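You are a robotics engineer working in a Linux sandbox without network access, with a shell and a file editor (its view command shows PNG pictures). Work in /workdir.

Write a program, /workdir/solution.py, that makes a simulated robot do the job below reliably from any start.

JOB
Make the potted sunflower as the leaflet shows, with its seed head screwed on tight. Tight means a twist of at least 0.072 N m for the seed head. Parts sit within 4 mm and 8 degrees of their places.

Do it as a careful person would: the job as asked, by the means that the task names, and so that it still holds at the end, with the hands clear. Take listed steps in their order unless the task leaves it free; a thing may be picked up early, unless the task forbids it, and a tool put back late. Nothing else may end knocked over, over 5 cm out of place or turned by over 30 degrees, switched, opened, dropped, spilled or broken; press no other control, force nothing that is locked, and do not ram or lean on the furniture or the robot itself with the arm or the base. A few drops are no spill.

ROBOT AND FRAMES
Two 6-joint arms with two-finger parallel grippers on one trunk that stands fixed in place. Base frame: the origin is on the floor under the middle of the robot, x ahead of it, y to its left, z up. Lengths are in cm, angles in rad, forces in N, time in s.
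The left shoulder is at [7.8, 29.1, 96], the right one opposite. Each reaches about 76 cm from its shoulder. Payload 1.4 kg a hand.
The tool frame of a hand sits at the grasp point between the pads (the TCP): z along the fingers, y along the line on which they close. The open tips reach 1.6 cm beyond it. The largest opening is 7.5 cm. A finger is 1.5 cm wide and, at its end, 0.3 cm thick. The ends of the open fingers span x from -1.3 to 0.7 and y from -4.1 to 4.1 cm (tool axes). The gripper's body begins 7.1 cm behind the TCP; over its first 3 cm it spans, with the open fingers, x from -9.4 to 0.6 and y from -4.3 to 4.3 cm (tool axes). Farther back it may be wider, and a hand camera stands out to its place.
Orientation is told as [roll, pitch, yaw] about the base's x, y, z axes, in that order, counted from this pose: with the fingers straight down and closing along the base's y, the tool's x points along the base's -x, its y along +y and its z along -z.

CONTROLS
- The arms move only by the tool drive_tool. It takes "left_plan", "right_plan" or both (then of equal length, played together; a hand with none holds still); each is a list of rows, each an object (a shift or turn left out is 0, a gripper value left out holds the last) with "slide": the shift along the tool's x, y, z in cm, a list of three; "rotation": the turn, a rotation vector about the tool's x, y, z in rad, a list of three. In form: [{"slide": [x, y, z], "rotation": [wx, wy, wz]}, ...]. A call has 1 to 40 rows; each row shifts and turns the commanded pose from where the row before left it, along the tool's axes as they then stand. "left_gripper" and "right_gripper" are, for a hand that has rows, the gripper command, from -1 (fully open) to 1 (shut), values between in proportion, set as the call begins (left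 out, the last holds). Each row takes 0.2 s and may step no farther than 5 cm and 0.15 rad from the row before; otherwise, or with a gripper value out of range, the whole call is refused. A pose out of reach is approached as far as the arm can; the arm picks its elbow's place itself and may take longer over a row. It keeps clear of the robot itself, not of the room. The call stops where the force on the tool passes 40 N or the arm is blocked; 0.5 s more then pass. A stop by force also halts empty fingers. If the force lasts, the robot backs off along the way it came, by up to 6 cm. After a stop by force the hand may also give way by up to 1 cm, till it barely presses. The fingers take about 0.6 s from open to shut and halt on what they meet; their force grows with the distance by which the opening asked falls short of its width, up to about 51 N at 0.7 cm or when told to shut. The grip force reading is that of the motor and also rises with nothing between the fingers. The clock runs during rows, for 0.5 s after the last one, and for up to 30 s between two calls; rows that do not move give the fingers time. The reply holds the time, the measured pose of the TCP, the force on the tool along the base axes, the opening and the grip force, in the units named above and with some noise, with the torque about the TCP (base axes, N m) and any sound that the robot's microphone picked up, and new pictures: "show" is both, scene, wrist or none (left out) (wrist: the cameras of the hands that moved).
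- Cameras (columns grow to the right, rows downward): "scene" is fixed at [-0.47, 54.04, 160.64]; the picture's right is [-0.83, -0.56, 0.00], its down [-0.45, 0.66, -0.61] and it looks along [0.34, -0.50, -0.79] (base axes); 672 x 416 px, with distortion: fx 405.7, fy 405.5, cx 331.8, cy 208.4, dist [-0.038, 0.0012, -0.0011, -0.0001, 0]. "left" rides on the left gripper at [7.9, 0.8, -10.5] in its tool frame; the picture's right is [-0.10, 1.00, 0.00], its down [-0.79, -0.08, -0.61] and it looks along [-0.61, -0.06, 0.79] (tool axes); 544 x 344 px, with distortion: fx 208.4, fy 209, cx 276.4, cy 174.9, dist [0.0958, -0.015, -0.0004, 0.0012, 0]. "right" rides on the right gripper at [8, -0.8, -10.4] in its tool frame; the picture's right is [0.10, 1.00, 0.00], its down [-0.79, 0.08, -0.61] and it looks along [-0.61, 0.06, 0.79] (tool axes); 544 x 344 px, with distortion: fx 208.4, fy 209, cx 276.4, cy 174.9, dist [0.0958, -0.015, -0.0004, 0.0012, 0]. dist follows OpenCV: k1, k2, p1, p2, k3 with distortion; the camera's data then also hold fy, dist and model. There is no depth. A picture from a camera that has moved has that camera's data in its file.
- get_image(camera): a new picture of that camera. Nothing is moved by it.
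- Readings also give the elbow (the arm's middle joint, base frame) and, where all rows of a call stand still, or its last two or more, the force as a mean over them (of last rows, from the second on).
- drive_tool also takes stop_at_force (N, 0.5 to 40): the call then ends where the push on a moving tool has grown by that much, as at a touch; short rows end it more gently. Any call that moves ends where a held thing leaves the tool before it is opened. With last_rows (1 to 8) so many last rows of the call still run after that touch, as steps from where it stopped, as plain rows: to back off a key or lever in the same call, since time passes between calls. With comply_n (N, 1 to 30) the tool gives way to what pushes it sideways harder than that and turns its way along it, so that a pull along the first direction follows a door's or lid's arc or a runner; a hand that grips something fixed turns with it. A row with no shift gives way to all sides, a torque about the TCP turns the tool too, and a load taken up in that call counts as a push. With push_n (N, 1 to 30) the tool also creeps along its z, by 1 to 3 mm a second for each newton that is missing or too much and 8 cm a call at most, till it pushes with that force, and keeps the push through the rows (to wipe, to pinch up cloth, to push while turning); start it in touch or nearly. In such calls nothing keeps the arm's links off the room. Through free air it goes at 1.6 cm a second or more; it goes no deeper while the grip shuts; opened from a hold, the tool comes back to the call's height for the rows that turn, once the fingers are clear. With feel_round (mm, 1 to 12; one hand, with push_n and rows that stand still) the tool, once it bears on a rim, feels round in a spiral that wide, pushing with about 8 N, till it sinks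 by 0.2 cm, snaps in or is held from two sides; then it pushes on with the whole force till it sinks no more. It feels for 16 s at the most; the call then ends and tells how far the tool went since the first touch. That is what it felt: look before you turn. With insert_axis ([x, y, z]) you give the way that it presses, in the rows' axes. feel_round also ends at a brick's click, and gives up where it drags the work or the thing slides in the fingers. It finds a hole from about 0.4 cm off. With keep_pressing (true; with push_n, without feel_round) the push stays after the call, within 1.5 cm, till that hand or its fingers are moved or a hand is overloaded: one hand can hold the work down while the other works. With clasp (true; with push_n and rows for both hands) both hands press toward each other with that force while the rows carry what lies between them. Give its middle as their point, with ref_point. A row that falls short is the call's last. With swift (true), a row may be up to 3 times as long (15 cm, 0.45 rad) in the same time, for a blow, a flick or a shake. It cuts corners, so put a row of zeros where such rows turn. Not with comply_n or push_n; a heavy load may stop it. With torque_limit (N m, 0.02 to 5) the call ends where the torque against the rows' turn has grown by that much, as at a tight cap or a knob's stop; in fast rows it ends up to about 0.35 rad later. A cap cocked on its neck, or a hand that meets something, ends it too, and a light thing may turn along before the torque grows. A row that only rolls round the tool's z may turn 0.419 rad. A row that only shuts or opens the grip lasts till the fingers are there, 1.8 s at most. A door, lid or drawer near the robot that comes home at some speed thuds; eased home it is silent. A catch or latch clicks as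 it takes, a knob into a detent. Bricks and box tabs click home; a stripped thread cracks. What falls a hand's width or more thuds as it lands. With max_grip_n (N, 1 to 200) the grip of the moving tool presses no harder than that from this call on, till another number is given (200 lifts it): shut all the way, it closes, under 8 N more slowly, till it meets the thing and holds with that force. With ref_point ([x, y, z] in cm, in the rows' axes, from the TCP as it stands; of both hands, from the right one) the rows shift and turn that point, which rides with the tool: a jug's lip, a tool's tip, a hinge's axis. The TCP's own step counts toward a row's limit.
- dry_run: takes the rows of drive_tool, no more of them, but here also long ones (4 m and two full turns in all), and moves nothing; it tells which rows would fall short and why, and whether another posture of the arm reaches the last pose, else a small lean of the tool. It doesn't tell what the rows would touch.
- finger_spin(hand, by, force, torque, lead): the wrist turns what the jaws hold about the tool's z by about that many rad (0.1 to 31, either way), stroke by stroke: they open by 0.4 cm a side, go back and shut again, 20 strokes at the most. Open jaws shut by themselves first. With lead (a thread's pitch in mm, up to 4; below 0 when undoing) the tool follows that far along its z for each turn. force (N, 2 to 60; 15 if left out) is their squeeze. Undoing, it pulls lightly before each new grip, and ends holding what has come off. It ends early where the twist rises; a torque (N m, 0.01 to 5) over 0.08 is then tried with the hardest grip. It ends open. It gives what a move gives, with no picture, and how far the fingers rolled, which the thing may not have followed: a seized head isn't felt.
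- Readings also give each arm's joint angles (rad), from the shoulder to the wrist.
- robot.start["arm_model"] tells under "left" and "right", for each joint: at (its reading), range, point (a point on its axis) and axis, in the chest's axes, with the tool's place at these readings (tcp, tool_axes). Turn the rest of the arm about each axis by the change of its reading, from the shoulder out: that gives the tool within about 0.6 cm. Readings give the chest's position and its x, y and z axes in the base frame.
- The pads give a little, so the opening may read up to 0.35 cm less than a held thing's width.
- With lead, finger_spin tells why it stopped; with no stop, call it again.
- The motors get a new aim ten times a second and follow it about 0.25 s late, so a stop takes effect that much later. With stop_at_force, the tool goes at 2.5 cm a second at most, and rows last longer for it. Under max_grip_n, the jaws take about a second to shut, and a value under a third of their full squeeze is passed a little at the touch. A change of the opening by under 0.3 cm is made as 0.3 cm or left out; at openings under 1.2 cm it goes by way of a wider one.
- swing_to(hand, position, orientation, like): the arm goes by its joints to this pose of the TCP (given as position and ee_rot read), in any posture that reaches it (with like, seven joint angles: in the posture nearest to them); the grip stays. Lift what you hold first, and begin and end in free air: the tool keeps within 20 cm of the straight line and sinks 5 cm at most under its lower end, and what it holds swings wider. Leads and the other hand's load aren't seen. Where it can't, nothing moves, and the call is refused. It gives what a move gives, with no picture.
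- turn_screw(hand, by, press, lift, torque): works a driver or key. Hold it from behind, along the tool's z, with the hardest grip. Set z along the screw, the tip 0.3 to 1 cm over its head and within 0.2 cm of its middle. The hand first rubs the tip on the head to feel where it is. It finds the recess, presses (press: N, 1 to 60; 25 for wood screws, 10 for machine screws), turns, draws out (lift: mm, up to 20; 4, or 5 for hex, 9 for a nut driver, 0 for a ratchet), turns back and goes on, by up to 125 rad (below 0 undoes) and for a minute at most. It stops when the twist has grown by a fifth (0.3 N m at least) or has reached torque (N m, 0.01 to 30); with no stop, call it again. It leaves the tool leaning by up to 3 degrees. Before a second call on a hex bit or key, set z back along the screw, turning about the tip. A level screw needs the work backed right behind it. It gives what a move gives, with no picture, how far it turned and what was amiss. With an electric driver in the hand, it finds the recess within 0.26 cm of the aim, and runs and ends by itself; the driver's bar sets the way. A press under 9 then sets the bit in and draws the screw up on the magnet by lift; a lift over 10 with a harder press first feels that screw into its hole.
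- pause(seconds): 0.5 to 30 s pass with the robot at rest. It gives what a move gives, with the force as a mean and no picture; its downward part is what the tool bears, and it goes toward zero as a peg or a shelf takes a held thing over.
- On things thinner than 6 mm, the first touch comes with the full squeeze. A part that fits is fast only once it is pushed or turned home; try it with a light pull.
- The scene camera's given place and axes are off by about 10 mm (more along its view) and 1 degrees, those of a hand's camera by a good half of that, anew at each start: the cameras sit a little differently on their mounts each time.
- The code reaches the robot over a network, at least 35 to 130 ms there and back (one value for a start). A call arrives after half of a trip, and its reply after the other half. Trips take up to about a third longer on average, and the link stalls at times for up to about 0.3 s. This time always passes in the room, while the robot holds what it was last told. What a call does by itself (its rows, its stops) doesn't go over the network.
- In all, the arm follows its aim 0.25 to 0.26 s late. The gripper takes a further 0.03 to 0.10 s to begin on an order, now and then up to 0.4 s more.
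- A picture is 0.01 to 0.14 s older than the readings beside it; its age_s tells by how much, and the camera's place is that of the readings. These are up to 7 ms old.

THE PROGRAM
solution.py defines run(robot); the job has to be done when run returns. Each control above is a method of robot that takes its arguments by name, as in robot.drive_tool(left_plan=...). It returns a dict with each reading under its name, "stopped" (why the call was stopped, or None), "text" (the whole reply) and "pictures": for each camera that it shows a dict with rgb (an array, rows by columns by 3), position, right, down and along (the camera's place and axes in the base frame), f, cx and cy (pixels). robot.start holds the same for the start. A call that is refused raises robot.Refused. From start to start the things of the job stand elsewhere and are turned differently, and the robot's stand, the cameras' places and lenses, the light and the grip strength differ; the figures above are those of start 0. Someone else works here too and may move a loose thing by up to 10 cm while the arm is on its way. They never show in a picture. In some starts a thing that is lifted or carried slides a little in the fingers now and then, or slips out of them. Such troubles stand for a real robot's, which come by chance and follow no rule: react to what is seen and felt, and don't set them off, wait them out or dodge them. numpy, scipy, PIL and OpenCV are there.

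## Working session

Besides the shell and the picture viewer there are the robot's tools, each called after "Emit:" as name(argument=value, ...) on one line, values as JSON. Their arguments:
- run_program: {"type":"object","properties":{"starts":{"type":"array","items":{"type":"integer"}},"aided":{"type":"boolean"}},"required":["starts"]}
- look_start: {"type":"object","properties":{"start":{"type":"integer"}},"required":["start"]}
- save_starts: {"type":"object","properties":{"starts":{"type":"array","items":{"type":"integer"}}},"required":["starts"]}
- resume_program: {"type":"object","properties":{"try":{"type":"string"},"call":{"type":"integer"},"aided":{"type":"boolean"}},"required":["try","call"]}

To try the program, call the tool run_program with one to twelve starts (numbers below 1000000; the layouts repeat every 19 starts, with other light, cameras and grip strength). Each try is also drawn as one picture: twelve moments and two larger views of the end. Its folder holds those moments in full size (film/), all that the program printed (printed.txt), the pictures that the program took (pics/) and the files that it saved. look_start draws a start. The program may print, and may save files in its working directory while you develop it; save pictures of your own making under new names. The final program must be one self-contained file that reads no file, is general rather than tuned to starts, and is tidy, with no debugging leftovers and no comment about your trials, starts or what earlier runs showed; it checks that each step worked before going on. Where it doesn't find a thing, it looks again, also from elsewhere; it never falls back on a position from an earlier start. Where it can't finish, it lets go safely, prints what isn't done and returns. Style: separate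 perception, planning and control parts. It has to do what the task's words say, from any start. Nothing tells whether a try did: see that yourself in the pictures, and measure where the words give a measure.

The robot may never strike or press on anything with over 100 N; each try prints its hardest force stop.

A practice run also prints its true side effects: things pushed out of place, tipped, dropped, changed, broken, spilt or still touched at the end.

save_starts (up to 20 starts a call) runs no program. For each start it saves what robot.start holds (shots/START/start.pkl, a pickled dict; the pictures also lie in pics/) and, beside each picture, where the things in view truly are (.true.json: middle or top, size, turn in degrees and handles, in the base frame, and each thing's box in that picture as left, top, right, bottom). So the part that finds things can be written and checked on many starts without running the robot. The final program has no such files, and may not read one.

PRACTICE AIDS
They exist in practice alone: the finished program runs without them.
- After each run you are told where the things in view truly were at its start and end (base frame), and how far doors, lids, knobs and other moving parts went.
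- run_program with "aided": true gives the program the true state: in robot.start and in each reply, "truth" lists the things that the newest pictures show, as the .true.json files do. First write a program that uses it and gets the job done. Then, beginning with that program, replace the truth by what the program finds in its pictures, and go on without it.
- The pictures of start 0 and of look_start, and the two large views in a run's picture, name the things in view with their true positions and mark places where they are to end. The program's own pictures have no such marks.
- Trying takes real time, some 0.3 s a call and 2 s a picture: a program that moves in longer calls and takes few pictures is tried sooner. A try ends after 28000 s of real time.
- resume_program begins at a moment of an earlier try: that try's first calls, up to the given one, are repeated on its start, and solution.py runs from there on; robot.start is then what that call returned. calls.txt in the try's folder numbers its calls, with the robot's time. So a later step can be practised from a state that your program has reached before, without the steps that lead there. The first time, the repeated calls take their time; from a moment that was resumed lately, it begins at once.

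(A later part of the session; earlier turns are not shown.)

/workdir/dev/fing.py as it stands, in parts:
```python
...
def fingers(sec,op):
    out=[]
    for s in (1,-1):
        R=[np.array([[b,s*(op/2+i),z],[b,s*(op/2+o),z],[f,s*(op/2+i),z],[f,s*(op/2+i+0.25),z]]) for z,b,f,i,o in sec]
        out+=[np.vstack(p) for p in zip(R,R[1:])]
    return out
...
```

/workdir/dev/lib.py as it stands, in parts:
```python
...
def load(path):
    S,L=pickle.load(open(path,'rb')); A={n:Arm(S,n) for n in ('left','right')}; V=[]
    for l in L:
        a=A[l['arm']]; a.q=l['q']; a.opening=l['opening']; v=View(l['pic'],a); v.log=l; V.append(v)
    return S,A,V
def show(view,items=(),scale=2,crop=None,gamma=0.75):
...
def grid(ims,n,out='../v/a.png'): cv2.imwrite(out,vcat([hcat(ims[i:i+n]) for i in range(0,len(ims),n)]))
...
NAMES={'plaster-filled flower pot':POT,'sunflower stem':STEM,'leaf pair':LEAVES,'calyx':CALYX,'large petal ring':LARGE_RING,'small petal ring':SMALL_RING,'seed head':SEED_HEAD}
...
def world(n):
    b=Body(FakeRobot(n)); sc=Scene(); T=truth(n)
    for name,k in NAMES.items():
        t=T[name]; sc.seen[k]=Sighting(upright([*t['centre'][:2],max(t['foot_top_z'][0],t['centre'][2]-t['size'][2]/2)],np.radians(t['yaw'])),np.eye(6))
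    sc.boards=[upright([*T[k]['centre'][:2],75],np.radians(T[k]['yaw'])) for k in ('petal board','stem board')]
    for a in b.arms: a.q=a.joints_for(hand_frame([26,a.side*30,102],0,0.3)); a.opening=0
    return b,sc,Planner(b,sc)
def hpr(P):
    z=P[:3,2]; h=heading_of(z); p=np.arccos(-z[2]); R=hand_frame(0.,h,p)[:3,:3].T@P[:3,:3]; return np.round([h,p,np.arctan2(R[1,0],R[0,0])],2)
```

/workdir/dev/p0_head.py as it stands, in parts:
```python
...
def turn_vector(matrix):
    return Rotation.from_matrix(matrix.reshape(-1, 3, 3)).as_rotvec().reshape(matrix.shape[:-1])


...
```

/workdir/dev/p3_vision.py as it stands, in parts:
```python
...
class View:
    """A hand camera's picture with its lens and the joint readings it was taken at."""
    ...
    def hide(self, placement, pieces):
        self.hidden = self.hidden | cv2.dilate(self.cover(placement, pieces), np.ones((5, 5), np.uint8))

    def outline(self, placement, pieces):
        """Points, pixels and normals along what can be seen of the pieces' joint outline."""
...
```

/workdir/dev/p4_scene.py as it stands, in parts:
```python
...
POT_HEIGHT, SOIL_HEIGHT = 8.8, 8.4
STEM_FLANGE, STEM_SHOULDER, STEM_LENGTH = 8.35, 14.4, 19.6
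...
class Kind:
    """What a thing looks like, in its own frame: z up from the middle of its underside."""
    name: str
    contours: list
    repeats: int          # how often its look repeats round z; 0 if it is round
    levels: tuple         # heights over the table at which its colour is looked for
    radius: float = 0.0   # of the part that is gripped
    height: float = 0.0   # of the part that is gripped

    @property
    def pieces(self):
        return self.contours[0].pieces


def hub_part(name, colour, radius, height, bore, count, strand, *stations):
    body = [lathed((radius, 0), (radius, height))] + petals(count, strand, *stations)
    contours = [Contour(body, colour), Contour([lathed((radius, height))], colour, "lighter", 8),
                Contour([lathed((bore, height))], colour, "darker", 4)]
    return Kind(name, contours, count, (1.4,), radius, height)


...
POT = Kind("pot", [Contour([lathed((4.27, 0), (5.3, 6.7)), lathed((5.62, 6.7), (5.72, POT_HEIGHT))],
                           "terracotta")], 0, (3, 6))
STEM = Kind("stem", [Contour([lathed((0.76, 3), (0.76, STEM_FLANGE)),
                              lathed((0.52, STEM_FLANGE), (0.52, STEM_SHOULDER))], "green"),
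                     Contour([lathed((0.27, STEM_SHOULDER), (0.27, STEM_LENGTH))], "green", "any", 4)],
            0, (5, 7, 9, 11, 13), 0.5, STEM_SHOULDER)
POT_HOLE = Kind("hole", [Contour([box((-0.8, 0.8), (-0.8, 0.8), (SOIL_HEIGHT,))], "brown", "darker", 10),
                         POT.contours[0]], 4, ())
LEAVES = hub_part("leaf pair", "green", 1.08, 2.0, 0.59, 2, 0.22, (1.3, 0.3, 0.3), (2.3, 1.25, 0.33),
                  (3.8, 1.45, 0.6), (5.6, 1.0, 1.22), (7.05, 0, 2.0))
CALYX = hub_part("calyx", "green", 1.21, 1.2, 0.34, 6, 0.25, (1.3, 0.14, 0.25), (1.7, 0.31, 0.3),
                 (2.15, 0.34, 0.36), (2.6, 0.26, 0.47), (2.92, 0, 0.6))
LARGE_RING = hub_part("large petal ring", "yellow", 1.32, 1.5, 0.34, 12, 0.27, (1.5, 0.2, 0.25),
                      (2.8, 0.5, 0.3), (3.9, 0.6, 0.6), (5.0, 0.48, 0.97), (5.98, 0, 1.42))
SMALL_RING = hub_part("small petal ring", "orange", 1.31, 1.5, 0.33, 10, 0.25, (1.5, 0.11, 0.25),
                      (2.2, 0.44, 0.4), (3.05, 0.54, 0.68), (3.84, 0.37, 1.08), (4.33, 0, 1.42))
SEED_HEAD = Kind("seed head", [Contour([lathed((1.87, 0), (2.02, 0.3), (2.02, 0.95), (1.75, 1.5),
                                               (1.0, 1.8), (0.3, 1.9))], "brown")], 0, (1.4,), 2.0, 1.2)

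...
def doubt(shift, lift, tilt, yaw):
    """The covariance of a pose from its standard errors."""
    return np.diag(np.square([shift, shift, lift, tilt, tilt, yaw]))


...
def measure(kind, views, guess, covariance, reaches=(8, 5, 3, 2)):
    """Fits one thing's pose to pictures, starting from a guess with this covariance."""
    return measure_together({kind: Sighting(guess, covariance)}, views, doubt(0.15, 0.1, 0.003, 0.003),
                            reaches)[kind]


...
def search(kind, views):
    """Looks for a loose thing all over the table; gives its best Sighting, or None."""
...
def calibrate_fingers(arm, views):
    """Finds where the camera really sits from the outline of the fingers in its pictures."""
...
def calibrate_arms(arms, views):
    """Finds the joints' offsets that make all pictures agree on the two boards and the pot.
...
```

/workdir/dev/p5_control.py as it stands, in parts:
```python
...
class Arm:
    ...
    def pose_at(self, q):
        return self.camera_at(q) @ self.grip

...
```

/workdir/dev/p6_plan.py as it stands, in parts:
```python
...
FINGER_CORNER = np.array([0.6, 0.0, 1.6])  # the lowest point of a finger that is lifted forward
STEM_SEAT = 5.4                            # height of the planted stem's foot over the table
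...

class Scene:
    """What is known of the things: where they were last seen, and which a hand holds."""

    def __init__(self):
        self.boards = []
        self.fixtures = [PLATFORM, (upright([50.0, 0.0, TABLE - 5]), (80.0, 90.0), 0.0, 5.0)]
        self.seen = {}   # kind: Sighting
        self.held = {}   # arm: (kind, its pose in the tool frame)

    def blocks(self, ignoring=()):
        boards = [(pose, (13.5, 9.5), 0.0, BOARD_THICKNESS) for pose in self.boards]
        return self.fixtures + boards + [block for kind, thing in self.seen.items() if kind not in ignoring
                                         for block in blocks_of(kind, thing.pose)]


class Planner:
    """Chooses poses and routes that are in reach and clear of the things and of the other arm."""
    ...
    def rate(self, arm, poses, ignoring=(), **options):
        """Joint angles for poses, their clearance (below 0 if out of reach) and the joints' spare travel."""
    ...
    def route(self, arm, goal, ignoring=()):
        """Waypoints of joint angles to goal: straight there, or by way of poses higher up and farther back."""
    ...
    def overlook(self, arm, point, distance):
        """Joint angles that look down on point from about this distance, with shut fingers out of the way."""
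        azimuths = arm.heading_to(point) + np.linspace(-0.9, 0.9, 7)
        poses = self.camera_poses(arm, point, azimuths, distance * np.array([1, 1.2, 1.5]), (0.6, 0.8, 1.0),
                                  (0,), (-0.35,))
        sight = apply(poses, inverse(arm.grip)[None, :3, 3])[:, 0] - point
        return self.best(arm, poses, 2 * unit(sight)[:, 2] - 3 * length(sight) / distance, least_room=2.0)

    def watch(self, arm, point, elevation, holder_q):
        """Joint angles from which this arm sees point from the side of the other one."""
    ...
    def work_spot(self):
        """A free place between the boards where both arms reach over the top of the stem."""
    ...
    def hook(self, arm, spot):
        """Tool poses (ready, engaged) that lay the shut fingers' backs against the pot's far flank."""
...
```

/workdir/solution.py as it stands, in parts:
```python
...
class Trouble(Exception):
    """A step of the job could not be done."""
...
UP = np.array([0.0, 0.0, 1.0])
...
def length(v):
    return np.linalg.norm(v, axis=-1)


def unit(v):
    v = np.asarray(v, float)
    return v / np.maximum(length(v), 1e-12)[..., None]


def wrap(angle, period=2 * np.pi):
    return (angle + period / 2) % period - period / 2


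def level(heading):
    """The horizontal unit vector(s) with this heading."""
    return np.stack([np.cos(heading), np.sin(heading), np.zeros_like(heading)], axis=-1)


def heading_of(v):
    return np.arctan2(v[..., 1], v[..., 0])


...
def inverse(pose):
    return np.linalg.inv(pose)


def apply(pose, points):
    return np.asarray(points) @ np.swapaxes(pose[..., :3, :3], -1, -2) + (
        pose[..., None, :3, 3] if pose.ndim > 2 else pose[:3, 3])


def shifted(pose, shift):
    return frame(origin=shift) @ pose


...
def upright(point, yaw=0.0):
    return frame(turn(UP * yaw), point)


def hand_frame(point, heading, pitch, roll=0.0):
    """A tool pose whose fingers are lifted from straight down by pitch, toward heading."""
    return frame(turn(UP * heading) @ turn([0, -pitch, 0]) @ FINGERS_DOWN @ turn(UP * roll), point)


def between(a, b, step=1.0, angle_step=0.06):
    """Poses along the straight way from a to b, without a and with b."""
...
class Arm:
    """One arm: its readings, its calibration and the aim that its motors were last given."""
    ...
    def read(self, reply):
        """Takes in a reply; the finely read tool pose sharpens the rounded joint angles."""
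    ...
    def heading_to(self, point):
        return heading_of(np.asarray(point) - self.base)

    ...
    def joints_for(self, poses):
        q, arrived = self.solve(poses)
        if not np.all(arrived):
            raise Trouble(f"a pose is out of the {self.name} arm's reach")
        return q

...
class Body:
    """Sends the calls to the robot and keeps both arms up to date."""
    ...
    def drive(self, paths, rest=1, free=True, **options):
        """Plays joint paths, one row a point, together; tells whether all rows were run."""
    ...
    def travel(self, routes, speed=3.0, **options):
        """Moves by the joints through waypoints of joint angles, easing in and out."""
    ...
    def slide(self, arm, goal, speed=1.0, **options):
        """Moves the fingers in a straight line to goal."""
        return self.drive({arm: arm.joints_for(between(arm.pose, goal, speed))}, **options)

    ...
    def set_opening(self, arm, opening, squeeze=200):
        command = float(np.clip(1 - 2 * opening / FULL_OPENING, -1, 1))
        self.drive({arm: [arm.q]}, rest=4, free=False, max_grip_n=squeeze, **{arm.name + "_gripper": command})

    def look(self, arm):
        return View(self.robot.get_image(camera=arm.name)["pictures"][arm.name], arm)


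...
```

```bash
cd /workdir/dev; python3 - <<'E'
s=open('p4_scene.py').read()
s=s.replace('''    radius: float = 0.0   # of the part that is gripped
    height: float = 0.0   # of the part that is gripped
''','''    radius: float = 0.0   # of the hub
    height: float = 0.0   # of the hub
    grip: float = 0.0     # height at which the fingertips belong
''')
s=s.replace('''    return Kind(name, contours, count, (1.4,), radius, height)''','''    return Kind(name, contours, count, (1.4,), radius, height, 0.8 if count == 2 else 0.5)''')
s=s.replace("0, (5, 7, 9, 11, 13), 0.5, STEM_SHOULDER)","0, (5, 7, 9, 11, 13), 0.52, STEM_SHOULDER, 9.0)")
s=s.replace('''"brown")], 0, (1.4,), 2.0, 1.2)''','''"brown")], 0, (1.4,), 2.0, 1.2, 0.25)''')
open('p4_scene.py','w').write(s)
s=open('p6_plan.py').read()
s=s.replace('''class Scene:''','''def grip_frame(kind, heading, pitch):
    """The pose, in a part's own frame, of a hand that grips it from this heading."""
    tool = hand_frame(0.0, heading, pitch)
    return shifted(tool, kind.grip * UP - 0.25 * level(heading) - apply(tool, FINGER_CORNER))


def yaw_of(pose):
    return heading_of(pose[..., :3, 0])


class Scene:''')
s+='''
    def rate_tracks(self, arm, tracks, ignoring, **options):
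        """The merit of each track of tool poses: roomy, far from the joints' ends and straight ahead."""
        _, room, spare = self.rate(arm, tracks, ignoring, **options)
        room, spare, first = room.min(-1), spare.min(-1), tracks[..., 0, :, :]
        askew = wrap(yaw_of(first) + np.pi - arm.heading_to(first[..., :3, 3]))
        return np.where(room > 0.1, np.minimum(room, 1.5) + 4 * np.minimum(spare, 0.2) - askew ** 2, -np.inf)

    def carrying(self, arm, grip, points, yaws, ignoring):
        """The yaw at which a part held with this grip is best carried upright through points, and its merit."""
        tracks = np.array([[upright(point, yaw) @ grip for point in points] for yaw in yaws])
        merits = self.rate_tracks(arm, tracks, ignoring, loaded=False, opening=3.0)
        return yaws[np.argmax(merits)], merits.max()

    def grips(self, kind, pitches):
        """All ways (merit, arm, grip) to take a part from where it was seen, the best first."""
        pose, ways = self.scene.seen[kind].pose, []
        for arm in self.body.arms:
            headings = arm.heading_to(pose[:3, 3]) - yaw_of(pose) + np.linspace(-1.4, 1.4, 15)
            grips = np.array([grip_frame(kind, heading, pitch) for heading in headings for pitch in pitches])
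            tracks = np.stack([pose @ grips, shifted(pose, 4 * UP) @ grips], 1)
            merits = self.rate_tracks(arm, tracks, [kind], opening=2 * kind.radius + 1.4)
            ways += [(merit, arm, grip) for merit, grip in zip(merits, grips) if np.isfinite(merit)]
        return sorted(ways, key=lambda way: -way[0])
'''
open('p6_plan.py','w').write(s)
E
cat > p7_job.py <<'E'
# ==================================================================================== job

# places to look from: reach, azimuth toward the middle, height, pitch, swivel toward the middle
SURVEY = ((24, 0.0, 100, 0.0, 0.0), (27, 0.65, 100, 0.15, 0.0), (34, 0.55, 100, 0.55, -0.55),
          (28, -0.25, 99, 0.4, 0.65))
RESTING = (21, 0.0, 102, 0.3, 0.0)
PARTS = (STEM, LEAVES, CALYX, LARGE_RING, SMALL_RING, SEED_HEAD)


def station(arm, reach, azimuth, height, pitch, swivel):
    point = arm.base + reach * level(-arm.side * azimuth)
    return arm.joints_for(hand_frame([*point[:2], height], -arm.side * (azimuth + swivel), pitch))


class Job:
    """The steps of the leaflet, each with its checks."""

    def __init__(self, robot):
        self.body, self.scene = Body(robot), Scene()
        self.planner = Planner(self.body, self.scene)

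    def go(self, arm, q, ignoring=()):
        if not self.body.travel({arm: self.planner.route(arm, q, ignoring)}):
            raise Trouble(f"the {arm.name} arm was stopped on its way")

    def rest(self, arm):
        self.go(arm, station(arm, *RESTING))

    def survey(self):
        """Looks over the bench, calibrates both arms by it and finds all things."""
        body, views = self.body, []
        for arm in body.arms:
            if arm.pose[2, 3] < 98:
                body.slide(arm, hand_frame([*arm.pose[:2, 3], 100], 0.0, 0.35), 2.0)
        for index, place in enumerate(SURVEY):
            body.travel({arm: [station(arm, *place)] for arm in body.arms})
            views += [body.look(arm) for arm in body.arms]
            if index == 0:
                body.set_opening({arm: 0.0 for arm in body.arms})
                views += [body.look(arm) for arm in body.arms]
        for arm in body.arms:
            calibrate_fingers(arm, [view for view in views if view.arm is arm])
        views = views[2:]
        calibrate_arms(body.arms, views)
        self.scene.boards = list(calibrate_arms(body.arms, views))
        for kind in (POT, *PARTS):
            self.scene.seen[kind] = search(kind, views)
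        stem = self.scene.seen[STEM]
        board = min(self.scene.boards, key=lambda pose: length(pose[:3, 3] - stem.point))
        stem.pose = upright(stem.point, yaw_of(board))

    def fetch_pot(self):
        """Draws the pot, between the backs of both hands, to where both arms reach over the stem."""
        body, spot, pot = self.body, self.planner.work_spot(), self.scene.seen[POT]
        if length(spot - pot.point) < 0.1:
            return
        hooks = {arm: self.planner.hook(arm, spot) for arm in body.arms}
        for arm, (ready, _) in hooks.items():
            self.go(arm, self.planner.rate(arm, ready[None])[0][0])
        body.drive({arm: arm.joints_for(between(arm.pose, engaged, 0.6)) for arm, (_, engaged) in hooks.items()},
                   free=False)
        pull = (spot - pot.point) * [1, 1, 0]
        pull += 0.5 * unit(pull)
        body.drive({arm: arm.joints_for(between(engaged, shifted(engaged, pull), 0.6))
                    for arm, (_, engaged) in hooks.items()}, free=False)
        body.drive({arm: arm.joints_for(between(arm.pose, shifted(ready, pull + 2 * UP), 0.8))
                    for arm, (ready, _) in hooks.items()})
        pot.pose = upright(spot)
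        for arm in body.arms:
            self.rest(arm)

    def find_hole(self):
        """Measures the pot and the yaw of its square hole from close by."""
        views = []
        for arm in self.body.arms:
            self.go(arm, self.planner.overlook(arm, self.scene.seen[POT].point + SOIL_HEIGHT * UP, 19))
            views.append(self.body.look(arm))
            self.rest(arm)
        pot = measure(POT, views, self.scene.seen[POT].pose, doubt(2, 0.3, 0.005, 0.005), (30, 20, 12, 8, 5, 3))
        tries = [measure(POT_HOLE, views, upright(pot.point, yaw), doubt(0.3, 0.3, 0.005, 0.2), (4, 3, 2, 2))
                 for yaw in np.arange(4) * np.pi / 8]
        self.scene.seen[POT] = min(tries, key=lambda sighting: sighting.covariance[5, 5])

    def observe(self, arm, kind, views, spread):
        """Adds a picture to views and measures the part anew."""
        views.append(self.body.look(arm))
        self.scene.seen[kind] = measure(kind, views[::-1][:2], self.scene.seen[kind].pose, spread, (14, 9, 5, 3, 2))
        return self.scene.seen[kind]

    def pick(self, arm, kind, grip):
        body, scene, views = self.body, self.scene, []
        spread = doubt(0.7, 0.3, 0.01, 0.001) if kind is STEM else doubt(0.7, 0.4, 0.1, 0.1)
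        body.set_opening({arm: 2 * kind.radius + (2.4 if kind is STEM else 1.4)})
        backing = -3.0 * level(yaw_of(scene.seen[kind].pose @ grip) + np.pi) if kind is STEM else 3.0 * UP
        self.go(arm, self.planner.rate(arm, shifted(scene.seen[kind].pose @ grip, 1.5 * backing)[None])[0][0])
        for share in (0.5, 0.0, 0.0):
            seen = self.observe(arm, kind, views, spread)
            body.slide(arm, shifted(seen.pose @ grip, share * backing), 0.6)
        seen = self.observe(arm, kind, views, spread)
        body.set_opening({arm: 0.0}, squeeze=25)
        arm.held_width = arm.opening
        seen = self.observe(arm, kind, [], spread)
        scene.held[arm] = kind, inverse(arm.pose) @ scene.seen.pop(kind).pose
        body.slide(arm, shifted(arm.pose, 5 * UP), 0.5)

    def plant_stem(self):
        pot = self.scene.seen[POT]
        yaws = yaw_of(pot.pose) + np.arange(4) * np.pi / 2
        points = [pot.point + (SOIL_HEIGHT + 2) * UP, pot.point + STEM_SEAT * UP]
        ways = [(merit + self.planner.carrying(arm, grip, points, yaws, [STEM])[1], arm, grip)
                for merit, arm, grip in self.planner.grips(STEM, (0.9,))]
        _, arm, grip = max(ways, key=lambda way: way[0])
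        self.pick(arm, STEM, grip)
        grip = inverse(self.scene.held[arm][1])
        yaw, _ = self.planner.carrying(arm, grip, points, yaws, [STEM])
        q = self.planner.rate(arm, (upright(points[0], yaw) @ grip)[None])[0][0]
        self.go(arm, q)
        other = self.body.other(arm)
        self.go(other, self.planner.watch(other, pot.point + (SOIL_HEIGHT + 1) * UP, 0.5, arm.q))
        self.body.look(arm), self.body.look(other)

    def steps(self):
        return [self.survey, self.fetch_pot, self.find_hole, self.plant_stem]


def run(robot):
    for step in Job(robot).steps():
        step()
E
cat > shim.py <<'E'


# ---------------------------------------------------------------- development shim (not in the final file)
import pickle as _pk, traceback as _tb, base64 as _b64, zlib as _zl, time as _time
np.set_printoptions(precision=2, suppress=True, linewidth=170)
_LOG = {"views": [], "fits": [], "calls": [], "ckpt": {}}
_NAMES = {'plaster-filled flower pot': POT, 'sunflower stem': STEM, 'leaf pair': LEAVES, 'calyx': CALYX,
          'large petal ring': LARGE_RING, 'small petal ring': SMALL_RING, 'seed head': SEED_HEAD}
_KINDS = {k: v for k, v in globals().items() if isinstance(v, Kind)}
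_KNAME = {v: k for k, v in _KINDS.items()}
class _Proxy:
    def __init__(s, robot, n=0): s._r = robot; s.start = robot.start; s.Refused = robot.Refused; s.n = n; s.truth = {}; s.last = robot.start
    def __getattr__(s, name):
        f = getattr(s._r, name)
        def g(*a, **k):
            r = f(*a, **k); s.n += 1; s.last = r
            tr = r.get("truth")
            if tr:
                for t in (tr["things"] if isinstance(tr, dict) else tr): s.truth[t["name"]] = dict(t, call=s.n)
            _LOG["calls"].append(dict(n=s.n, name=name, args={x: y for x, y in k.items() if "plan" not in x}, rows=max([len(y) for x, y in k.items() if "plan" in x] + [0]),
                aims={a.name: a.aim.copy() for a in _JOB[0].body.arms},
                reply={x: y for x, y in r.items() if x not in ("pictures", "arm_model")}))
            if r.get("stopped") or "out of reach" in r["text"]: print("  !", s.n, r.get("stopped"), [l[:150] for l in r["text"].split("\n") if "reach" in l])
            for l in r["text"].split("\n"):
                if "sound" in l.lower() or "heard" in l.lower(): print("  ~", s.n, l[:150])
            return r
        return g
_JOB = [None]
def _cal(a): return dict(offsets=a.offsets.copy(), mount=a.mount.copy(), grip=a.grip.copy(), q=a.q.copy(), opening=a.opening, way=a.way.copy())
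_look = Body.look
def _look2(self, arm):
    v = _look(self, arm); v.n = self.robot.n
    p = self.robot.last["pictures"][arm.name]
    _LOG["views"].append(dict(n=v.n, arm=arm.name, pic={k: x for k, x in p.items() if k != "rgb"}, arms={a.name: _cal(a) for a in self.arms},
                              truth={k: dict(t) for k, t in self.robot.truth.items()},
                              held={a.name: (_KNAME[h[0]], h[1]) for a, h in _JOB[0].scene.held.items()}))
    return v
Body.look = _look2
_mt = measure_together
def measure_together(things, views, slack, *a, **k):
    r = _mt(things, views, slack, *a, **k)
    d = lambda T: {_KNAME.get(x, x.name): (y.pose.copy(), y.covariance.copy(), y.support) for x, y in T.items()}
    _LOG["fits"].append(dict(things=d(things), views=[v.n for v in views], slack=slack, a=a, found=d(r), cameras=[v.camera for v in views], at=_JOB[0].body.robot.n))
    return r
class _P(_pk.Pickler):
    def persistent_id(s, o):
        if isinstance(o, Kind): return _KNAME[o]
        if isinstance(o, _Proxy): return "robot"
        if isinstance(o, type) and o.__name__ in globals() and globals()[o.__name__] is o and o.__module__ == Kind.__module__: return "cls:" + o.__name__
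def _dump(job):
    import io; f = io.BytesIO(); _P(f, 2).dump(job); return f.getvalue()
def _load(data, robot):
    import io
    class U(_pk.Unpickler):
        def persistent_load(s, i): return robot if i == "robot" else globals()[i[4:] if i.startswith("cls:") else i]
    return U(io.BytesIO(data)).load()
def run(robot):
    if _RESUME:
        first, n, data = _RESUME; robot = _Proxy(robot, n); job = _load(_zl.decompress(_b64.b64decode(data)), robot)
    else:
        first = 0; robot = _Proxy(robot); job = Job(robot)
        _LOG["start"] = {k: ({c: {x: y for x, y in p.items() if x != "rgb"} for c, p in v.items()} if k == "pictures" else v) for k, v in robot.start.items()}
    _JOB[0] = job
    try:
        for i, step in enumerate(job.steps()):
            if i < first: continue
            _LOG["ckpt"][i] = (robot.n, _dump(job))
            if i >= _STOP: break
            t = _time.process_time(); step()
            print("step", i, "done: call", robot.n, "clock", robot.last.get("clock"), "cpu %.0f" % (_time.process_time() - t))
        _extra(job)
    except Exception:
        print("".join(_tb.format_exc().splitlines(True)[-9:]))
    _LOG["ckpt"]["end"] = (robot.n, _dump(job))
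    _pk.dump(_LOG, open("log.pkl", "wb"))
def _extra(job): pass
E
cat > build.py <<'E'
"""build.py [final] [stop=N] [resume=RUN:STEP[:FIRST]] [extra=file]"""
import sys,glob,pickle,base64,zlib,os
d=os.path.dirname(os.path.abspath(__file__))
o=dict(a.split('=') if '=' in a else (a,1) for a in sys.argv[1:])
s='\n\n'.join(open(f).read().rstrip('\n')+'\n' for f in sorted(glob.glob(d+'/p[0-9]_*.py')))
if 'final' not in o:
    s+=open(d+'/shim.py').read()+'_STOP=%s\n'%o.get('stop',99); r=None
    if 'resume' in o:
        run,step,*first=o['resume'].split(':'); run=glob.glob(d+'/../runs/'+run+'*')[0]
        n,data=pickle.load(open(run+'/log.pkl','rb'))['ckpt'][int(step) if step!='end' else step]
        r=(int(first[0] if first else step),n,base64.b64encode(zlib.compress(data)).decode()); print('resume try',os.path.basename(run),'call',n)
    s+='_RESUME=%r\n'%(r,)
    if 'extra' in o: s+=open(d+'/'+o['extra']).read()
compile(s,'solution.py','exec'); open(d+'/../solution.py','w').write(s); print(s.count('\n'),'lines')
E
cat > t.py <<'E'
from lib import *
for n in range(19):
    b,sc,pl=world(n); t=time.time(); s=pl.work_spot(); sc.seen[POT].pose=upright(s); out=[]
    for k in PARTS:
        w=pl.grips(k,(0.9,) if k is STEM else (0.4,0.5,0.6,0.7))
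        out.append('%s %s'%(len(w),(w[0][1].name[0],hpr(sc.seen[k].pose@w[0][2])[:2].tolist()) if w else ''))
        sc.seen.pop(k)
    print(n,out,'%.1f'%(time.time()-t))
E
python3 t.py; python3 build.py
```

```text
0 ["15 ('r', [0.05, 0.9])", "60 ('r', [-0.04, 0.6])", "60 ('l', [-0.05, 0.6])", "57 ('l', [0.27, 0.4])", "75 ('r', [0.39, 0.6])", "87 ('l', [-0.35, 0.5])"] 0.3
1 ["15 ('r', [0.1, 0.9])", "60 ('r', [0.08, 0.6])", "60 ('l', [-0.07, 0.6])", "60 ('l', [0.05, 0.6])", "60 ('r', [0.24, 0.6])", "84 ('l', [0.05, 0.7])"] 0.3
2 ["15 ('r', [-0.81, 0.9])", "32 ('l', [-1.21, 0.6])", "104 ('l', [-0.56, 0.6])", "57 ('l', [0.02, 0.4])", "60 ('r', [-0.17, 0.6])", "32 ('l', [-1.48, 0.4])"] 0.3
3 ["15 ('r', [-0.27, 0.9])", "72 ('r', [0.22, 0.6])", "53 ('l', [-0.32, 0.6])", "60 ('l', [0.04, 0.5])", "60 ('r', [0.04, 0.6])", "93 ('l', [-0.41, 0.6])"] 0.3
4 ["18 ('l', [-1.04, 0.9])", "8 ('l', [-1.79, 0.7])", "66 ('l', [-0.33, 0.6])", "60 ('l', [0.39, 0.6])", "94 ('r', [0.34, 0.6])", "9 ('l', [1.32, 0.4])"] 0.4
5 ["15 ('r', [0.11, 0.9])", "39 ('l', [-1.19, 0.7])", "44 ('r', [1.41, 0.6])", "60 ('l', [-0.05, 0.5])", "22 ('l', [-1.65, 0.6])", "44 ('r', [1.46, 0.7])"] 0.4
6 ["15 ('r', [0.0, 0.9])", "60 ('r', [-0.13, 0.6])", "70 ('l', [-0.33, 0.6])", "60 ('l', [0.3, 0.6])", "66 ('r', [0.48, 0.6])", "17 ('l', [-0.8, 0.7])"] 0.3
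7 ["15 ('r', [-0.14, 0.9])", "60 ('r', [-0.21, 0.6])", "53 ('l', [-0.3, 0.6])", "60 ('l', [0.2, 0.6])", "64 ('r', [0.38, 0.6])", "88 ('r', [1.1, 0.4])"] 0.3
8 ["15 ('r', [-0.8, 0.9])", "60 ('r', [-0.38, 0.6])", "74 ('l', [-0.61, 0.6])", "13 ('r', [1.49, 0.7])", "59 ('r', [0.21, 0.6])", "50 ('r', [1.14, 0.6])"] 0.3
9 ["15 ('r', [0.03, 0.9])", "60 ('r', [0.18, 0.6])", "60 ('l', [-0.12, 0.6])", "60 ('l', [0.16, 0.5])", "98 ('r', [0.52, 0.6])", "34 ('r', [0.75, 0.5])"] 0.3
10 ["15 ('r', [-0.18, 0.9])", "60 ('r', [-0.03, 0.6])", "58 ('l', [-0.41, 0.6])", "60 ('l', [0.16, 0.6])", "59 ('r', [0.25, 0.4])", "86 ('l', [-0.44, 0.6])"] 0.3
11 ["15 ('r', [-0.94, 0.9])", "17 ('r', [-1.69, 0.4])", "60 ('l', [-0.72, 0.6])", "45 ('r', [1.19, 0.6])", "40 ('r', [-0.56, 0.4])", "79 ('l', [-0.29, 0.6])"] 0.3
12 ["15 ('r', [-0.08, 0.9])", "33 ('l', [-1.21, 0.6])", "32 ('r', [1.2, 0.7])", "60 ('l', [0.24, 0.6])", "60 ('r', [0.16, 0.6])", "52 ('r', [1.16, 0.6])"] 0.4
13 ["18 ('l', [-0.84, 0.9])", "65 ('r', [0.15, 0.6])", "66 ('l', [0.24, 0.5])", "60 ('l', [0.58, 0.6])", "75 ('r', [0.4, 0.6])", "60 ('l', [0.25, 0.5])"] 0.3
14 ["15 ('r', [-0.07, 0.9])", "65 ('r', [0.33, 0.6])", "50 ('l', [-0.26, 0.6])", "60 ('l', [0.23, 0.6])", "60 ('r', [0.15, 0.6])", "78 ('l', [-0.29, 0.6])"] 0.3
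15 ["15 ('r', [-0.12, 0.9])", "36 ('r', [-0.9, 0.4])", "68 ('l', [-0.43, 0.6])", "60 ('l', [0.15, 0.5])", "60 ('r', [0.03, 0.6])", "74 ('l', [-0.65, 0.6])"] 0.3
16 ["15 ('r', [-0.17, 0.9])", "60 ('r', [-0.23, 0.6])", "97 ('l', [-0.58, 0.6])", "57 ('l', [0.12, 0.4])", "74 ('r', [0.26, 0.6])", "44 ('r', [1.19, 0.6])"] 0.3
17 ["15 ('r', [-0.03, 0.9])", "60 ('r', [-0.04, 0.6])", "60 ('l', [-0.12, 0.6])", "60 ('l', [0.18, 0.6])", "60 ('r', [0.2, 0.6])", "60 ('l', [-0.15, 0.6])"] 0.3
18 ["15 ('r', [-0.08, 0.9])", "48 ('r', [-0.44, 0.4])", "66 ('r', [1.41, 0.5])", "60 ('l', [0.33, 0.5])", "60 ('r', [0.14, 0.4])", "65 ('r', [1.12, 0.6])"] 0.3
1261 lines
```

Emit:
run_program(starts=[0,7], aided=true)

```text
start 0: the program ran to its end; ended at 115 s after 44 calls; force stops 0; side effects: sun stem is still touched; picture: runs/012_start0/film.png
truly, at the start (base frame, cm): plaster-filled flower pot middle [53.8, 5.6, 79.4], turned 78.0 degrees; sunflower stem middle [49.2, -27.7, 85.6], turned -81.0 degrees; leaf pair middle [41.5, -31.4, 76.9], turned -75.0 degrees; calyx middle [46.3, 27.9, 76.4], turned -73.0 degrees; large petal ring middle [33.9, 37.6, 76.6], turned 8.0 degrees; small petal ring middle [42.6, -14.9, 76.6], turned 26.0 degrees; seed head middle [33.6, 19.8, 76.7], turned 76.0 degrees; petal board middle [40.9, 30.8, 75.7], turned -92.0 degrees; stem board middle [43.3, -19.5, 76.7], turned -81.0 degrees; glue gun plug middle [30.8, -50.0, 60.0], turned -90.0 degrees
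truly, at the end (base frame, cm): plaster-filled flower pot middle [53.3, 5.2, 79.4], turned 85.0 degrees; sunflower stem middle [41.2, -0.4, 95.5], turned -3.0 degrees; calyx middle [46.3, 27.9, 76.4], turned -73.0 degrees; large petal ring middle [33.9, 37.6, 76.6], turned 8.0 degrees; small petal ring middle [42.6, -14.9, 76.6], turned 26.0 degrees; seed head middle [33.6, 19.8, 76.7], turned 76.0 degrees; petal board middle [40.9, 30.8, 75.7], turned -92.0 degrees; stem board middle [43.3, -19.5, 76.7], turned -81.0 degrees; sunflower leaflet middle [74.4, 5.7, 87.0], turned -89.0 degrees
step 0 done: call 15 clock None cpu 9
step 1 done: call 22 clock 63.1 cpu 0
step 2 done: call 28 clock 86.7 cpu 0
step 3 done: call 44 clock None cpu 1

start 7: the program ran to its end; ended at 111 s after 44 calls; force stops 0; side effects: sun stem is still touched; picture: runs/012_start7/film.png
truly, at the start (base frame, cm): plaster-filled flower pot middle [61.1, 2.6, 79.4], turned -83.0 degrees; sunflower stem middle [50.9, -36.4, 85.6], turned -99.0 degrees; leaf pair middle [38.7, -37.1, 76.9], turned -126.0 degrees; calyx middle [56.9, 14.0, 76.4], turned 93.0 degrees; large petal ring middle [47.6, 38.4, 76.6], turned 96.0 degrees; small petal ring middle [45.7, -14.0, 76.6], turned -109.0 degrees; seed head middle [38.9, 11.3, 76.6], turned -100.0 degrees; petal board middle [48.3, 25.5, 75.7], turned -90.0 degrees; stem board middle [47.9, -26.8, 76.7], turned -99.0 degrees
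truly, at the end (base frame, cm): plaster-filled flower pot middle [59.2, 1.8, 79.4], turned -107.0 degrees; sunflower stem middle [40.1, -1.6, 95.6], turned -88.0 degrees; leaf pair middle [38.7, -37.1, 76.9], turned -126.0 degrees; calyx middle [56.9, 14.0, 76.4], turned 93.0 degrees; large petal ring middle [47.6, 38.4, 76.6], turned 96.0 degrees; small petal ring middle [45.7, -14.0, 76.6], turned -109.0 degrees; seed head middle [38.9, 11.3, 76.6], turned -100.0 degrees; petal board middle [48.3, 25.5, 75.7], turned -90.0 degrees; stem board middle [47.9, -26.8, 76.7], turned -99.0 degrees; sunflower leaflet middle [80.1, 0.6, 87.0], turned -96.0 degrees; green floral tape roll middle [66.0, 39.5, 75.6], turned -90.0 degrees
step 0 done: call 15 clock None cpu 9
step 1 done: call 22 clock 61.9 cpu 0
step 2 done: call 28 clock 82.5 cpu 0
step 3 done: call 44 clock None cpu 1
```

View /workdir/runs/012_start0/film.png

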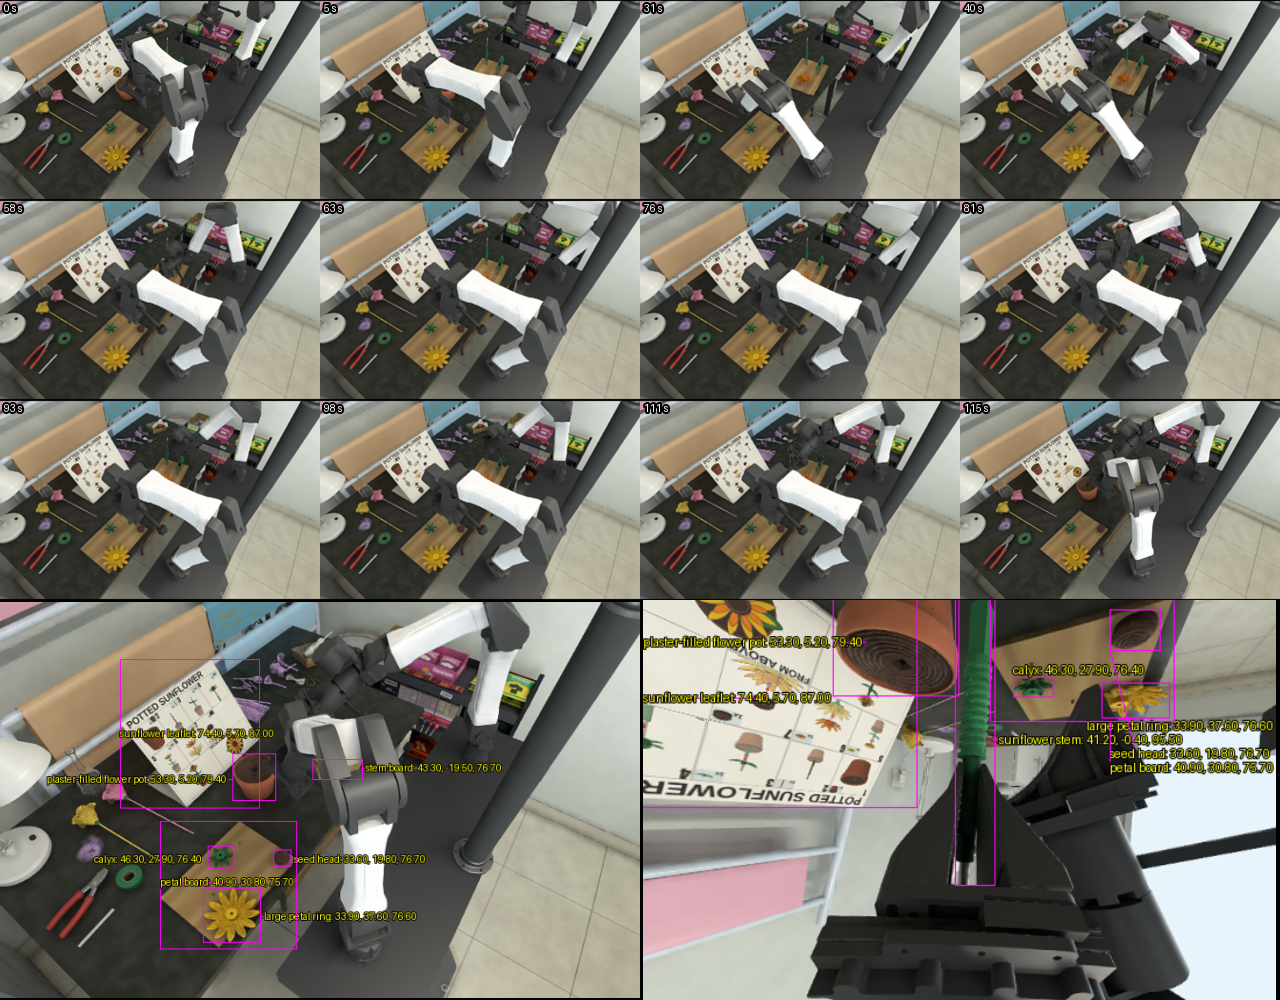

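```bash
cd /workdir/dev; cat >> lib.py <<'E'
def runlog(tag):
    run=glob.glob(f'{_d}/../runs/{tag}*')[0]; L=pickle.load(open(run+'/log.pkl','rb')); L['dir']=run; return L
_S0=None
def arms_of(cal,start):
    A={}
    for n,c in cal.items():
        a=Arm(start,n); a.__dict__.update({k:np.copy(x) if isinstance(x,np.ndarray) else x for k,x in c.items()}); A[n]=a
    return A
def startof(L):
    if 'start' in L: return L['start']
    n=L['dir'].split('start')[-1]
    for r in sorted(glob.glob(f'{_d}/../runs/*_start{n}/log.pkl'))[::-1]:
        M=pickle.load(open(r,'rb'))
        if isinstance(M,dict) and 'start' in M: L['start']=M['start']; return M['start']
def getview(L,n,cal=None):
    e=[v for v in L['views'] if v['n']==n][0]; A=arms_of(e['arms'],startof(L))
    if cal:
        for k,a in A.items(): a.offsets,a.mount,a.grip=cal[k]['offsets'],cal[k]['mount'],cal[k]['grip']
    a=A[e['arm']]; o=A['left' if e['arm']=='right' else 'right']
    first=L['calls'][0]['n']-1
    f=f"{L['dir']}/pics/{n:03d}_{e['arm']}.png"
    if not os.path.exists(f): f=f"{L['dir']}/pics/{n-first:03d}_{e['arm']}.png"
    v=View(dict(e['pic'],rgb=cv2.imread(f)[...,::-1]),a); v.n=n; v.log=e; v.other=o
    v.hide(a.grip,fingers(a.opening)+[PALM]); v.hide(inverse(v.camera)@o.pose,fingers(o.opening)+HAND_BODY); return v
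KINDS={k:v for k,v in list(globals().items()) if isinstance(v,Kind)}
E
cat > t.py <<'E'
from lib import *
for tag in ('012_start0','012_start7'):
    L=runlog(tag); cal=L['views'][-1]['arms']; A=arms_of(cal,L['start'])
    for c in L['calls'][15:21]:
        r=c['reply']; out=[]
        for n,a in A.items():
            a.read(r); out.append((n[0],a.pose[:3,3].round(1),a.pose_at(c['aims'][n])[:3,3].round(1),a.force))
        print(c['n'],c['rows'],*out[0],*out[1])
    print([ (f['found'].keys(),list(f['found'].values())[0][0][:3,3]) for f in L['fits'] if 'POT' in f['found']])
E
python3 t.py
```

```text
16 25 l [57.9 15.3 79.6] [58.3 14.8 79.5] [-0.7  0.4  1.1] r [ 35.4 -36.7 101. ] [ 34.9 -36.6 101. ] [0.5 0.3 0.1]
17 39 l [58.  15.3 79.7] [58.3 14.8 79.5] [-1.1  0.5 -0.2] r [60.1  0.3 79.7] [60.2  1.  79.4] [-2.9 -0.6  2. ]
18 10 l [59.  11.5 78.7] [59.5 11.2 78.4] [-1.1  0.8  0.5] r [60.2  4.4 78.9] [60.5  4.8 78.4] [-2.7 -0.7  1.3]
19 33 l [41.4  6.4 78.4] [41.5  6.2 79.3] [ 1.3  1.5 -1.1] r [42.4 -0.9 78.2] [42.7 -0.5 79.3] [ 1.8  0.8 -0.5]
20 9 l [40.4 10.2 81.4] [40.1 10.3 81.8] [ 1.3 -0.2 -0.8] r [42.7 -4.5 81.5] [42.4 -4.9 82. ] [ 0.1  0.5 -0.9]
21 23 l [ 27.1  29.8 101.9] [ 27.   30.3 102.8] [-0.6  0.1 -1.5] r [42.6 -4.6 81.4] [42.4 -4.9 82. ] [-0.1  1.  -0.8]
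[(dict_keys(['POT']), array([55.219,  7.333, 74.704])), (dict_keys(['POT']), array([62.275,  7.211, 74.995])), (dict_keys(['POT']), array([42.466,  1.704, 75.021]))]
16 27 l [64.2  8.5 79.7] [64.5  7.7 79.4] [-3.2  0.5  0.5] r [ 30.5 -37.1  99.8] [ 30.1 -36.9 100. ] [ 2.3 -0.4  0.5]
17 30 l [64.4  8.3 79.9] [64.5  7.7 79.4] [-3.6  0.8  0.3] r [64.8 -6.7 80. ] [64.9 -6.  79.5] [-3.2 -0.6  0.9]
18 9 l [65.1  4.2 79.5] [65.   4.  78.3] [-4.1  0.8  0.3] r [64.9 -2.9 78.3] [64.9 -2.5 78. ] [-2.4 -1.8  0.3]
19 36 l [45.3  3.3 78.5] [45.5  3.  79.5] [ 2.1 -0.6 -1.1] r [45.1 -3.8 78.1] [45.3 -3.6 79.3] [ 1.7  0.  -0.7]
20 9 l [44.7  7.1 81.8] [44.5  7.3 82.2] [ 1.5 -1.1 -1.3] r [44.9 -7.5 81.3] [44.5 -7.9 82. ] [ 1.1  1.2 -0.8]
21 21 l [ 27.   29.9 102.4] [ 27.1  30.3 103. ] [ 0.5 -0.7 -1.2] r [44.8 -7.6 81.3] [44.5 -7.9 82. ] [ 1.5  0.1 -0.9]
[(dict_keys(['POT']), array([60.659,  0.708, 74.788])), (dict_keys(['POT']), array([66.714,  0.027, 74.945])), (dict_keys(['POT']), array([39.581, -2.392, 75.021]))]
```

```bash
cd /workdir/dev; cat > t.py <<'E'
from lib import *
ims=[]
for tag in ('012_start0','012_start7'):
    L=runlog(tag); cal=L['views'][-1]['arms']; T=truth(int(tag.split('start')[1]))
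    for n,c in cal.items(): M=c['mount']@c['grip']; print(n,c['offsets'],M[:3,3],turn_vector(M[:3,:3]))
    for f in L['fits']:
        k,(P,C,s)=list(f['found'].items())[0]
        if f['at']<=15: print(k,P[:3,3].round(1),round(s,2),f['views'],[t['centre'] for n,t in T.items() if NAMES.get(n) is KINDS[k]])
    F=[f for f in L['fits'] if 'POT' in f['found']][:2]
    for n in F[0]['views']:
        v=getview(L,n,cal); ims.append(show(v,[(v.outline(inverse(v.camera)@f['found']['POT'][0],POT.pieces)[1],c) for f,c in zip(F,((0,255,0),(255,0,255)))],1,(0,0,544,260)))
grid(ims,3)
E
python3 t.py
```

```text
left [-0.029 -0.014 -0.061  0.035  0.002  0.019] [0.369 0.28  0.056] [ 0.007 -0.005 -0.003]
right [ 0.05  -0.023 -0.041 -0.058  0.024  0.021] [ 0.193 -0.185  0.145] [-0.005 -0.013  0.002]
POT [55.2  7.3 74.7] 0.95 [11, 12, 8, 5] [[53.8, 5.6, 79.4]]
POT [62.3  7.2 75. ] 0.06 [11, 12, 8, 5] [[53.8, 5.6, 79.4]]
STEM [ 51.4 -26.3  75.8] 0.9 [15, 12, 9, 14] [[49.2, -27.7, 85.6]]
STEM [ 54.1 -27.6  75.7] 0.22 [12, 9, 15, 11] [[49.2, -27.7, 85.6]]
STEM [ 51.4 -61.6  75.8] 0.17 [6, 15, 5, 8] [[49.2, -27.7, 85.6]]
LEAVES [ 43.8 -30.4  75.7] 0.89 [15, 6, 8, 14] [[41.5, -31.4, 76.9]]
LEAVES [48.5 26.2 75.7] 0.15 [11, 14, 8, 12] [[41.5, -31.4, 76.9]]
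LEAVES [59.1 44.2 75. ] 0.25 [14, 5, 11, 12] [[41.5, -31.4, 76.9]]
CALYX [46.4 29.5 75.8] 0.88 [11, 14, 8, 9] [[46.3, 27.9, 76.4]]
CALYX [ 45.  -34.5  75.9] 0.2 [15, 6, 8, 14] [[46.3, 27.9, 76.4]]
CALYX [ 43.  -27.3  75.3] 0.28 [15, 6, 8, 14] [[46.3, 27.9, 76.4]]
LARGE_RING [33.7 39.  75.7] 0.8 [5, 9, 6, 8] [[33.9, 37.6, 76.6]]
SMALL_RING [ 44.5 -13.7  75.8] 0.89 [9, 6, 15, 8] [[42.6, -14.9, 76.6]]
SMALL_RING [ 20.9 -39.9  75.8] 0.29 [8, 5, 6, 9] [[42.6, -14.9, 76.6]]
SEED_HEAD [34.2 20.9 75.8] 0.98 [8, 5, 14, 9] [[33.6, 19.8, 76.7]]
SEED_HEAD [67.5 15.2 76.7] 0.47 [11, 8, 12, 15] [[33.6, 19.8, 76.7]]
SEED_HEAD [65.8 58.2 75.7] 0.16 [14, 5, 11, 15] [[33.6, 19.8, 76.7]][ WARN:0@0.033] global loadsave.cpp:275 findDecoder imread_('/workdir/dev/../runs/012_start0/pics/011_left.png'): can't open/read file: check file path/integrity
Traceback (most recent call last):
  File "/workdir/dev/t.py", line 11, in <module>
    v=getview(L,n,cal); ims.append(show(v,[(v.outline(inverse(v.camera)@f['found']['POT'][0],POT.pieces)[1],c) for f,c in zip(F,((0,255,0),(255,0,255)))],1,(0,0,544,260)))
  File "/workdir/dev/lib.py", line 79, in getview
    v=View(dict(e['pic'],rgb=cv2.imread(f)[...,::-1]),a); v.n=n; v.log=e; v.other=o
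                             ~~~~~~~~~~~~~^^^^^^^^^^
TypeError: 'NoneType' object is not subscriptable
```

View /workdir/v/a.png

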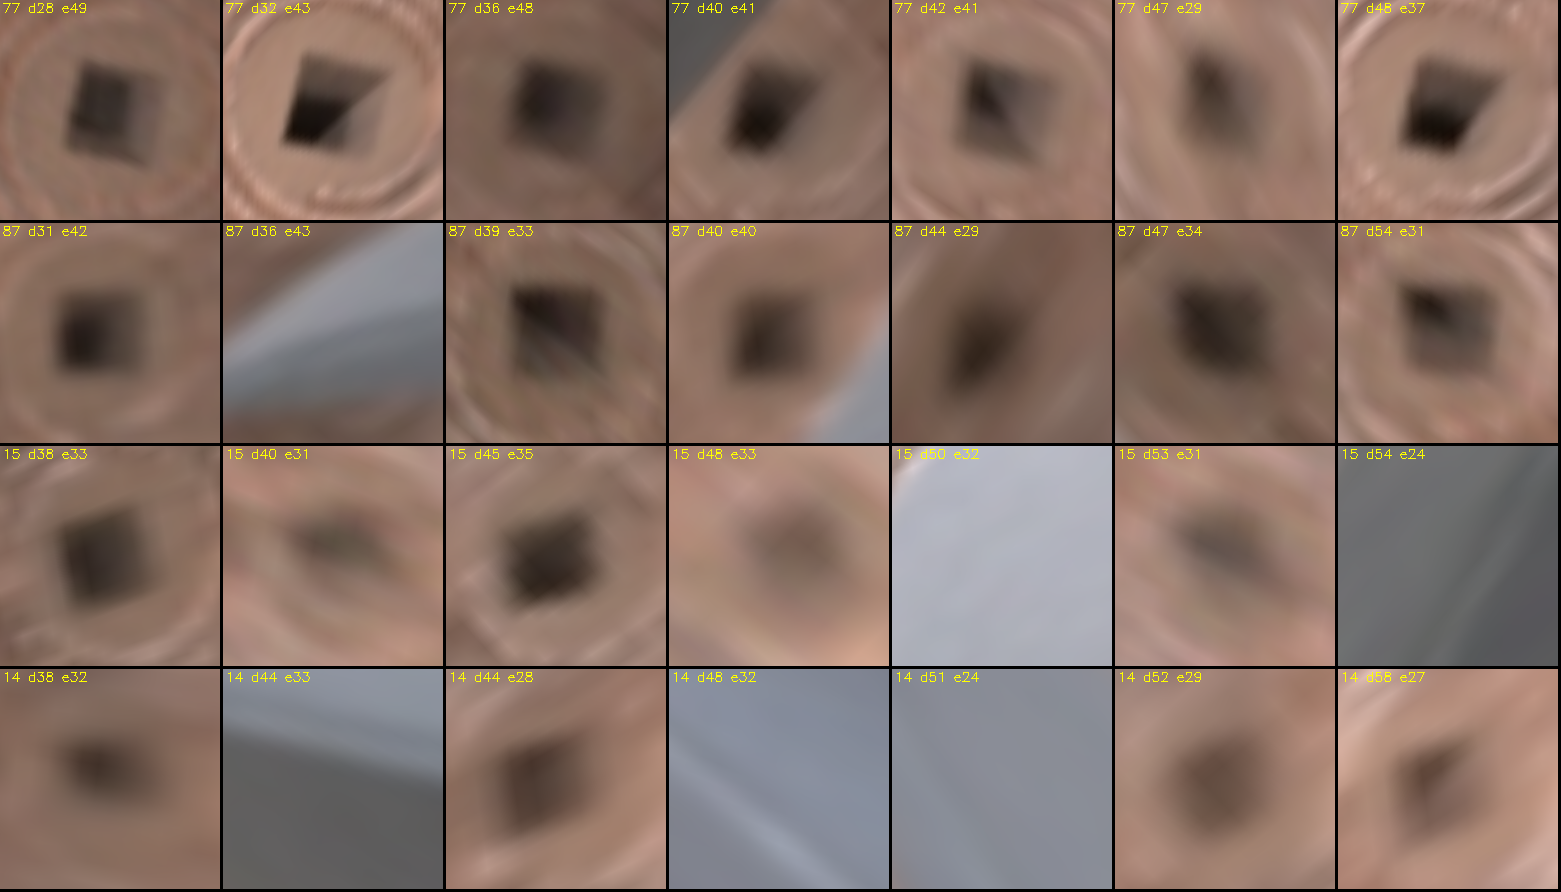

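```bash
cd /workdir/dev; ls ../runs/012_start0/pics | tr '\n' ' ' | cut -c1-400; echo; cat > t.py <<'E'
from lib import *
for n in range(19):
    T=truth(n); p=T['plaster-filled flower pot']; l=T.get('sunflower leaflet')
    if l:
        P=upright(l['centre'],np.radians(l['yaw'])); loc=apply(inverse(P),np.array(p['centre']))
        print(n,l['size'],l['tilt'],loc[:2].round(1),'gap from pot centre',round(abs(loc[1])-l['size'][1]/2,1))
names={}
for n in range(19):
    for k,t in truth(n).items():
        if k not in NAMES: names.setdefault(k,[]).append(t['centre']+t['size'])
for k,v in names.items(): v=np.array(v); print(k,len(v),v.min(0),v.max(0))
E
python3 t.py
```

```text
000_left.json 000_left.png 000_right.json 000_right.png 000_scene.json 000_scene.png 002_left.json 002_left.png 003_right.json 003_right.png 005_left.json 005_left.png 006_right.json 006_right.png 009_left.json 009_left.png 010_right.json 010_right.png 013_left.json 013_left.png 014_right.json 014_right.png 016_left.json 016_left.png 017_right.json 017_right.png 032_left.json 032_left.png 037_righ

2 [32.0, 17.8, 23.9] 0 [ -1.  -20.6] gap from pot centre 11.7
5 [32.0, 17.8, 23.9] 0 [ -2.3 -20.5] gap from pot centre 11.6
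8 [32.0, 17.8, 23.9] 0 [ -1.1 -18.3] gap from pot centre 9.4
11 [32.0, 17.8, 23.9] 0 [ -1.9 -18.2] gap from pot centre 9.3
16 [32.0, 17.8, 23.9] 0 [ -3.  -23.6] gap from pot centre 14.7Traceback (most recent call last):
  File "/workdir/dev/t.py", line 10, in <module>
    if k not in NAMES: names.setdefault(k,[]).append(t['centre']+t['size'])
                                                                 ~^^^^^^^^
KeyError: 'size'
```

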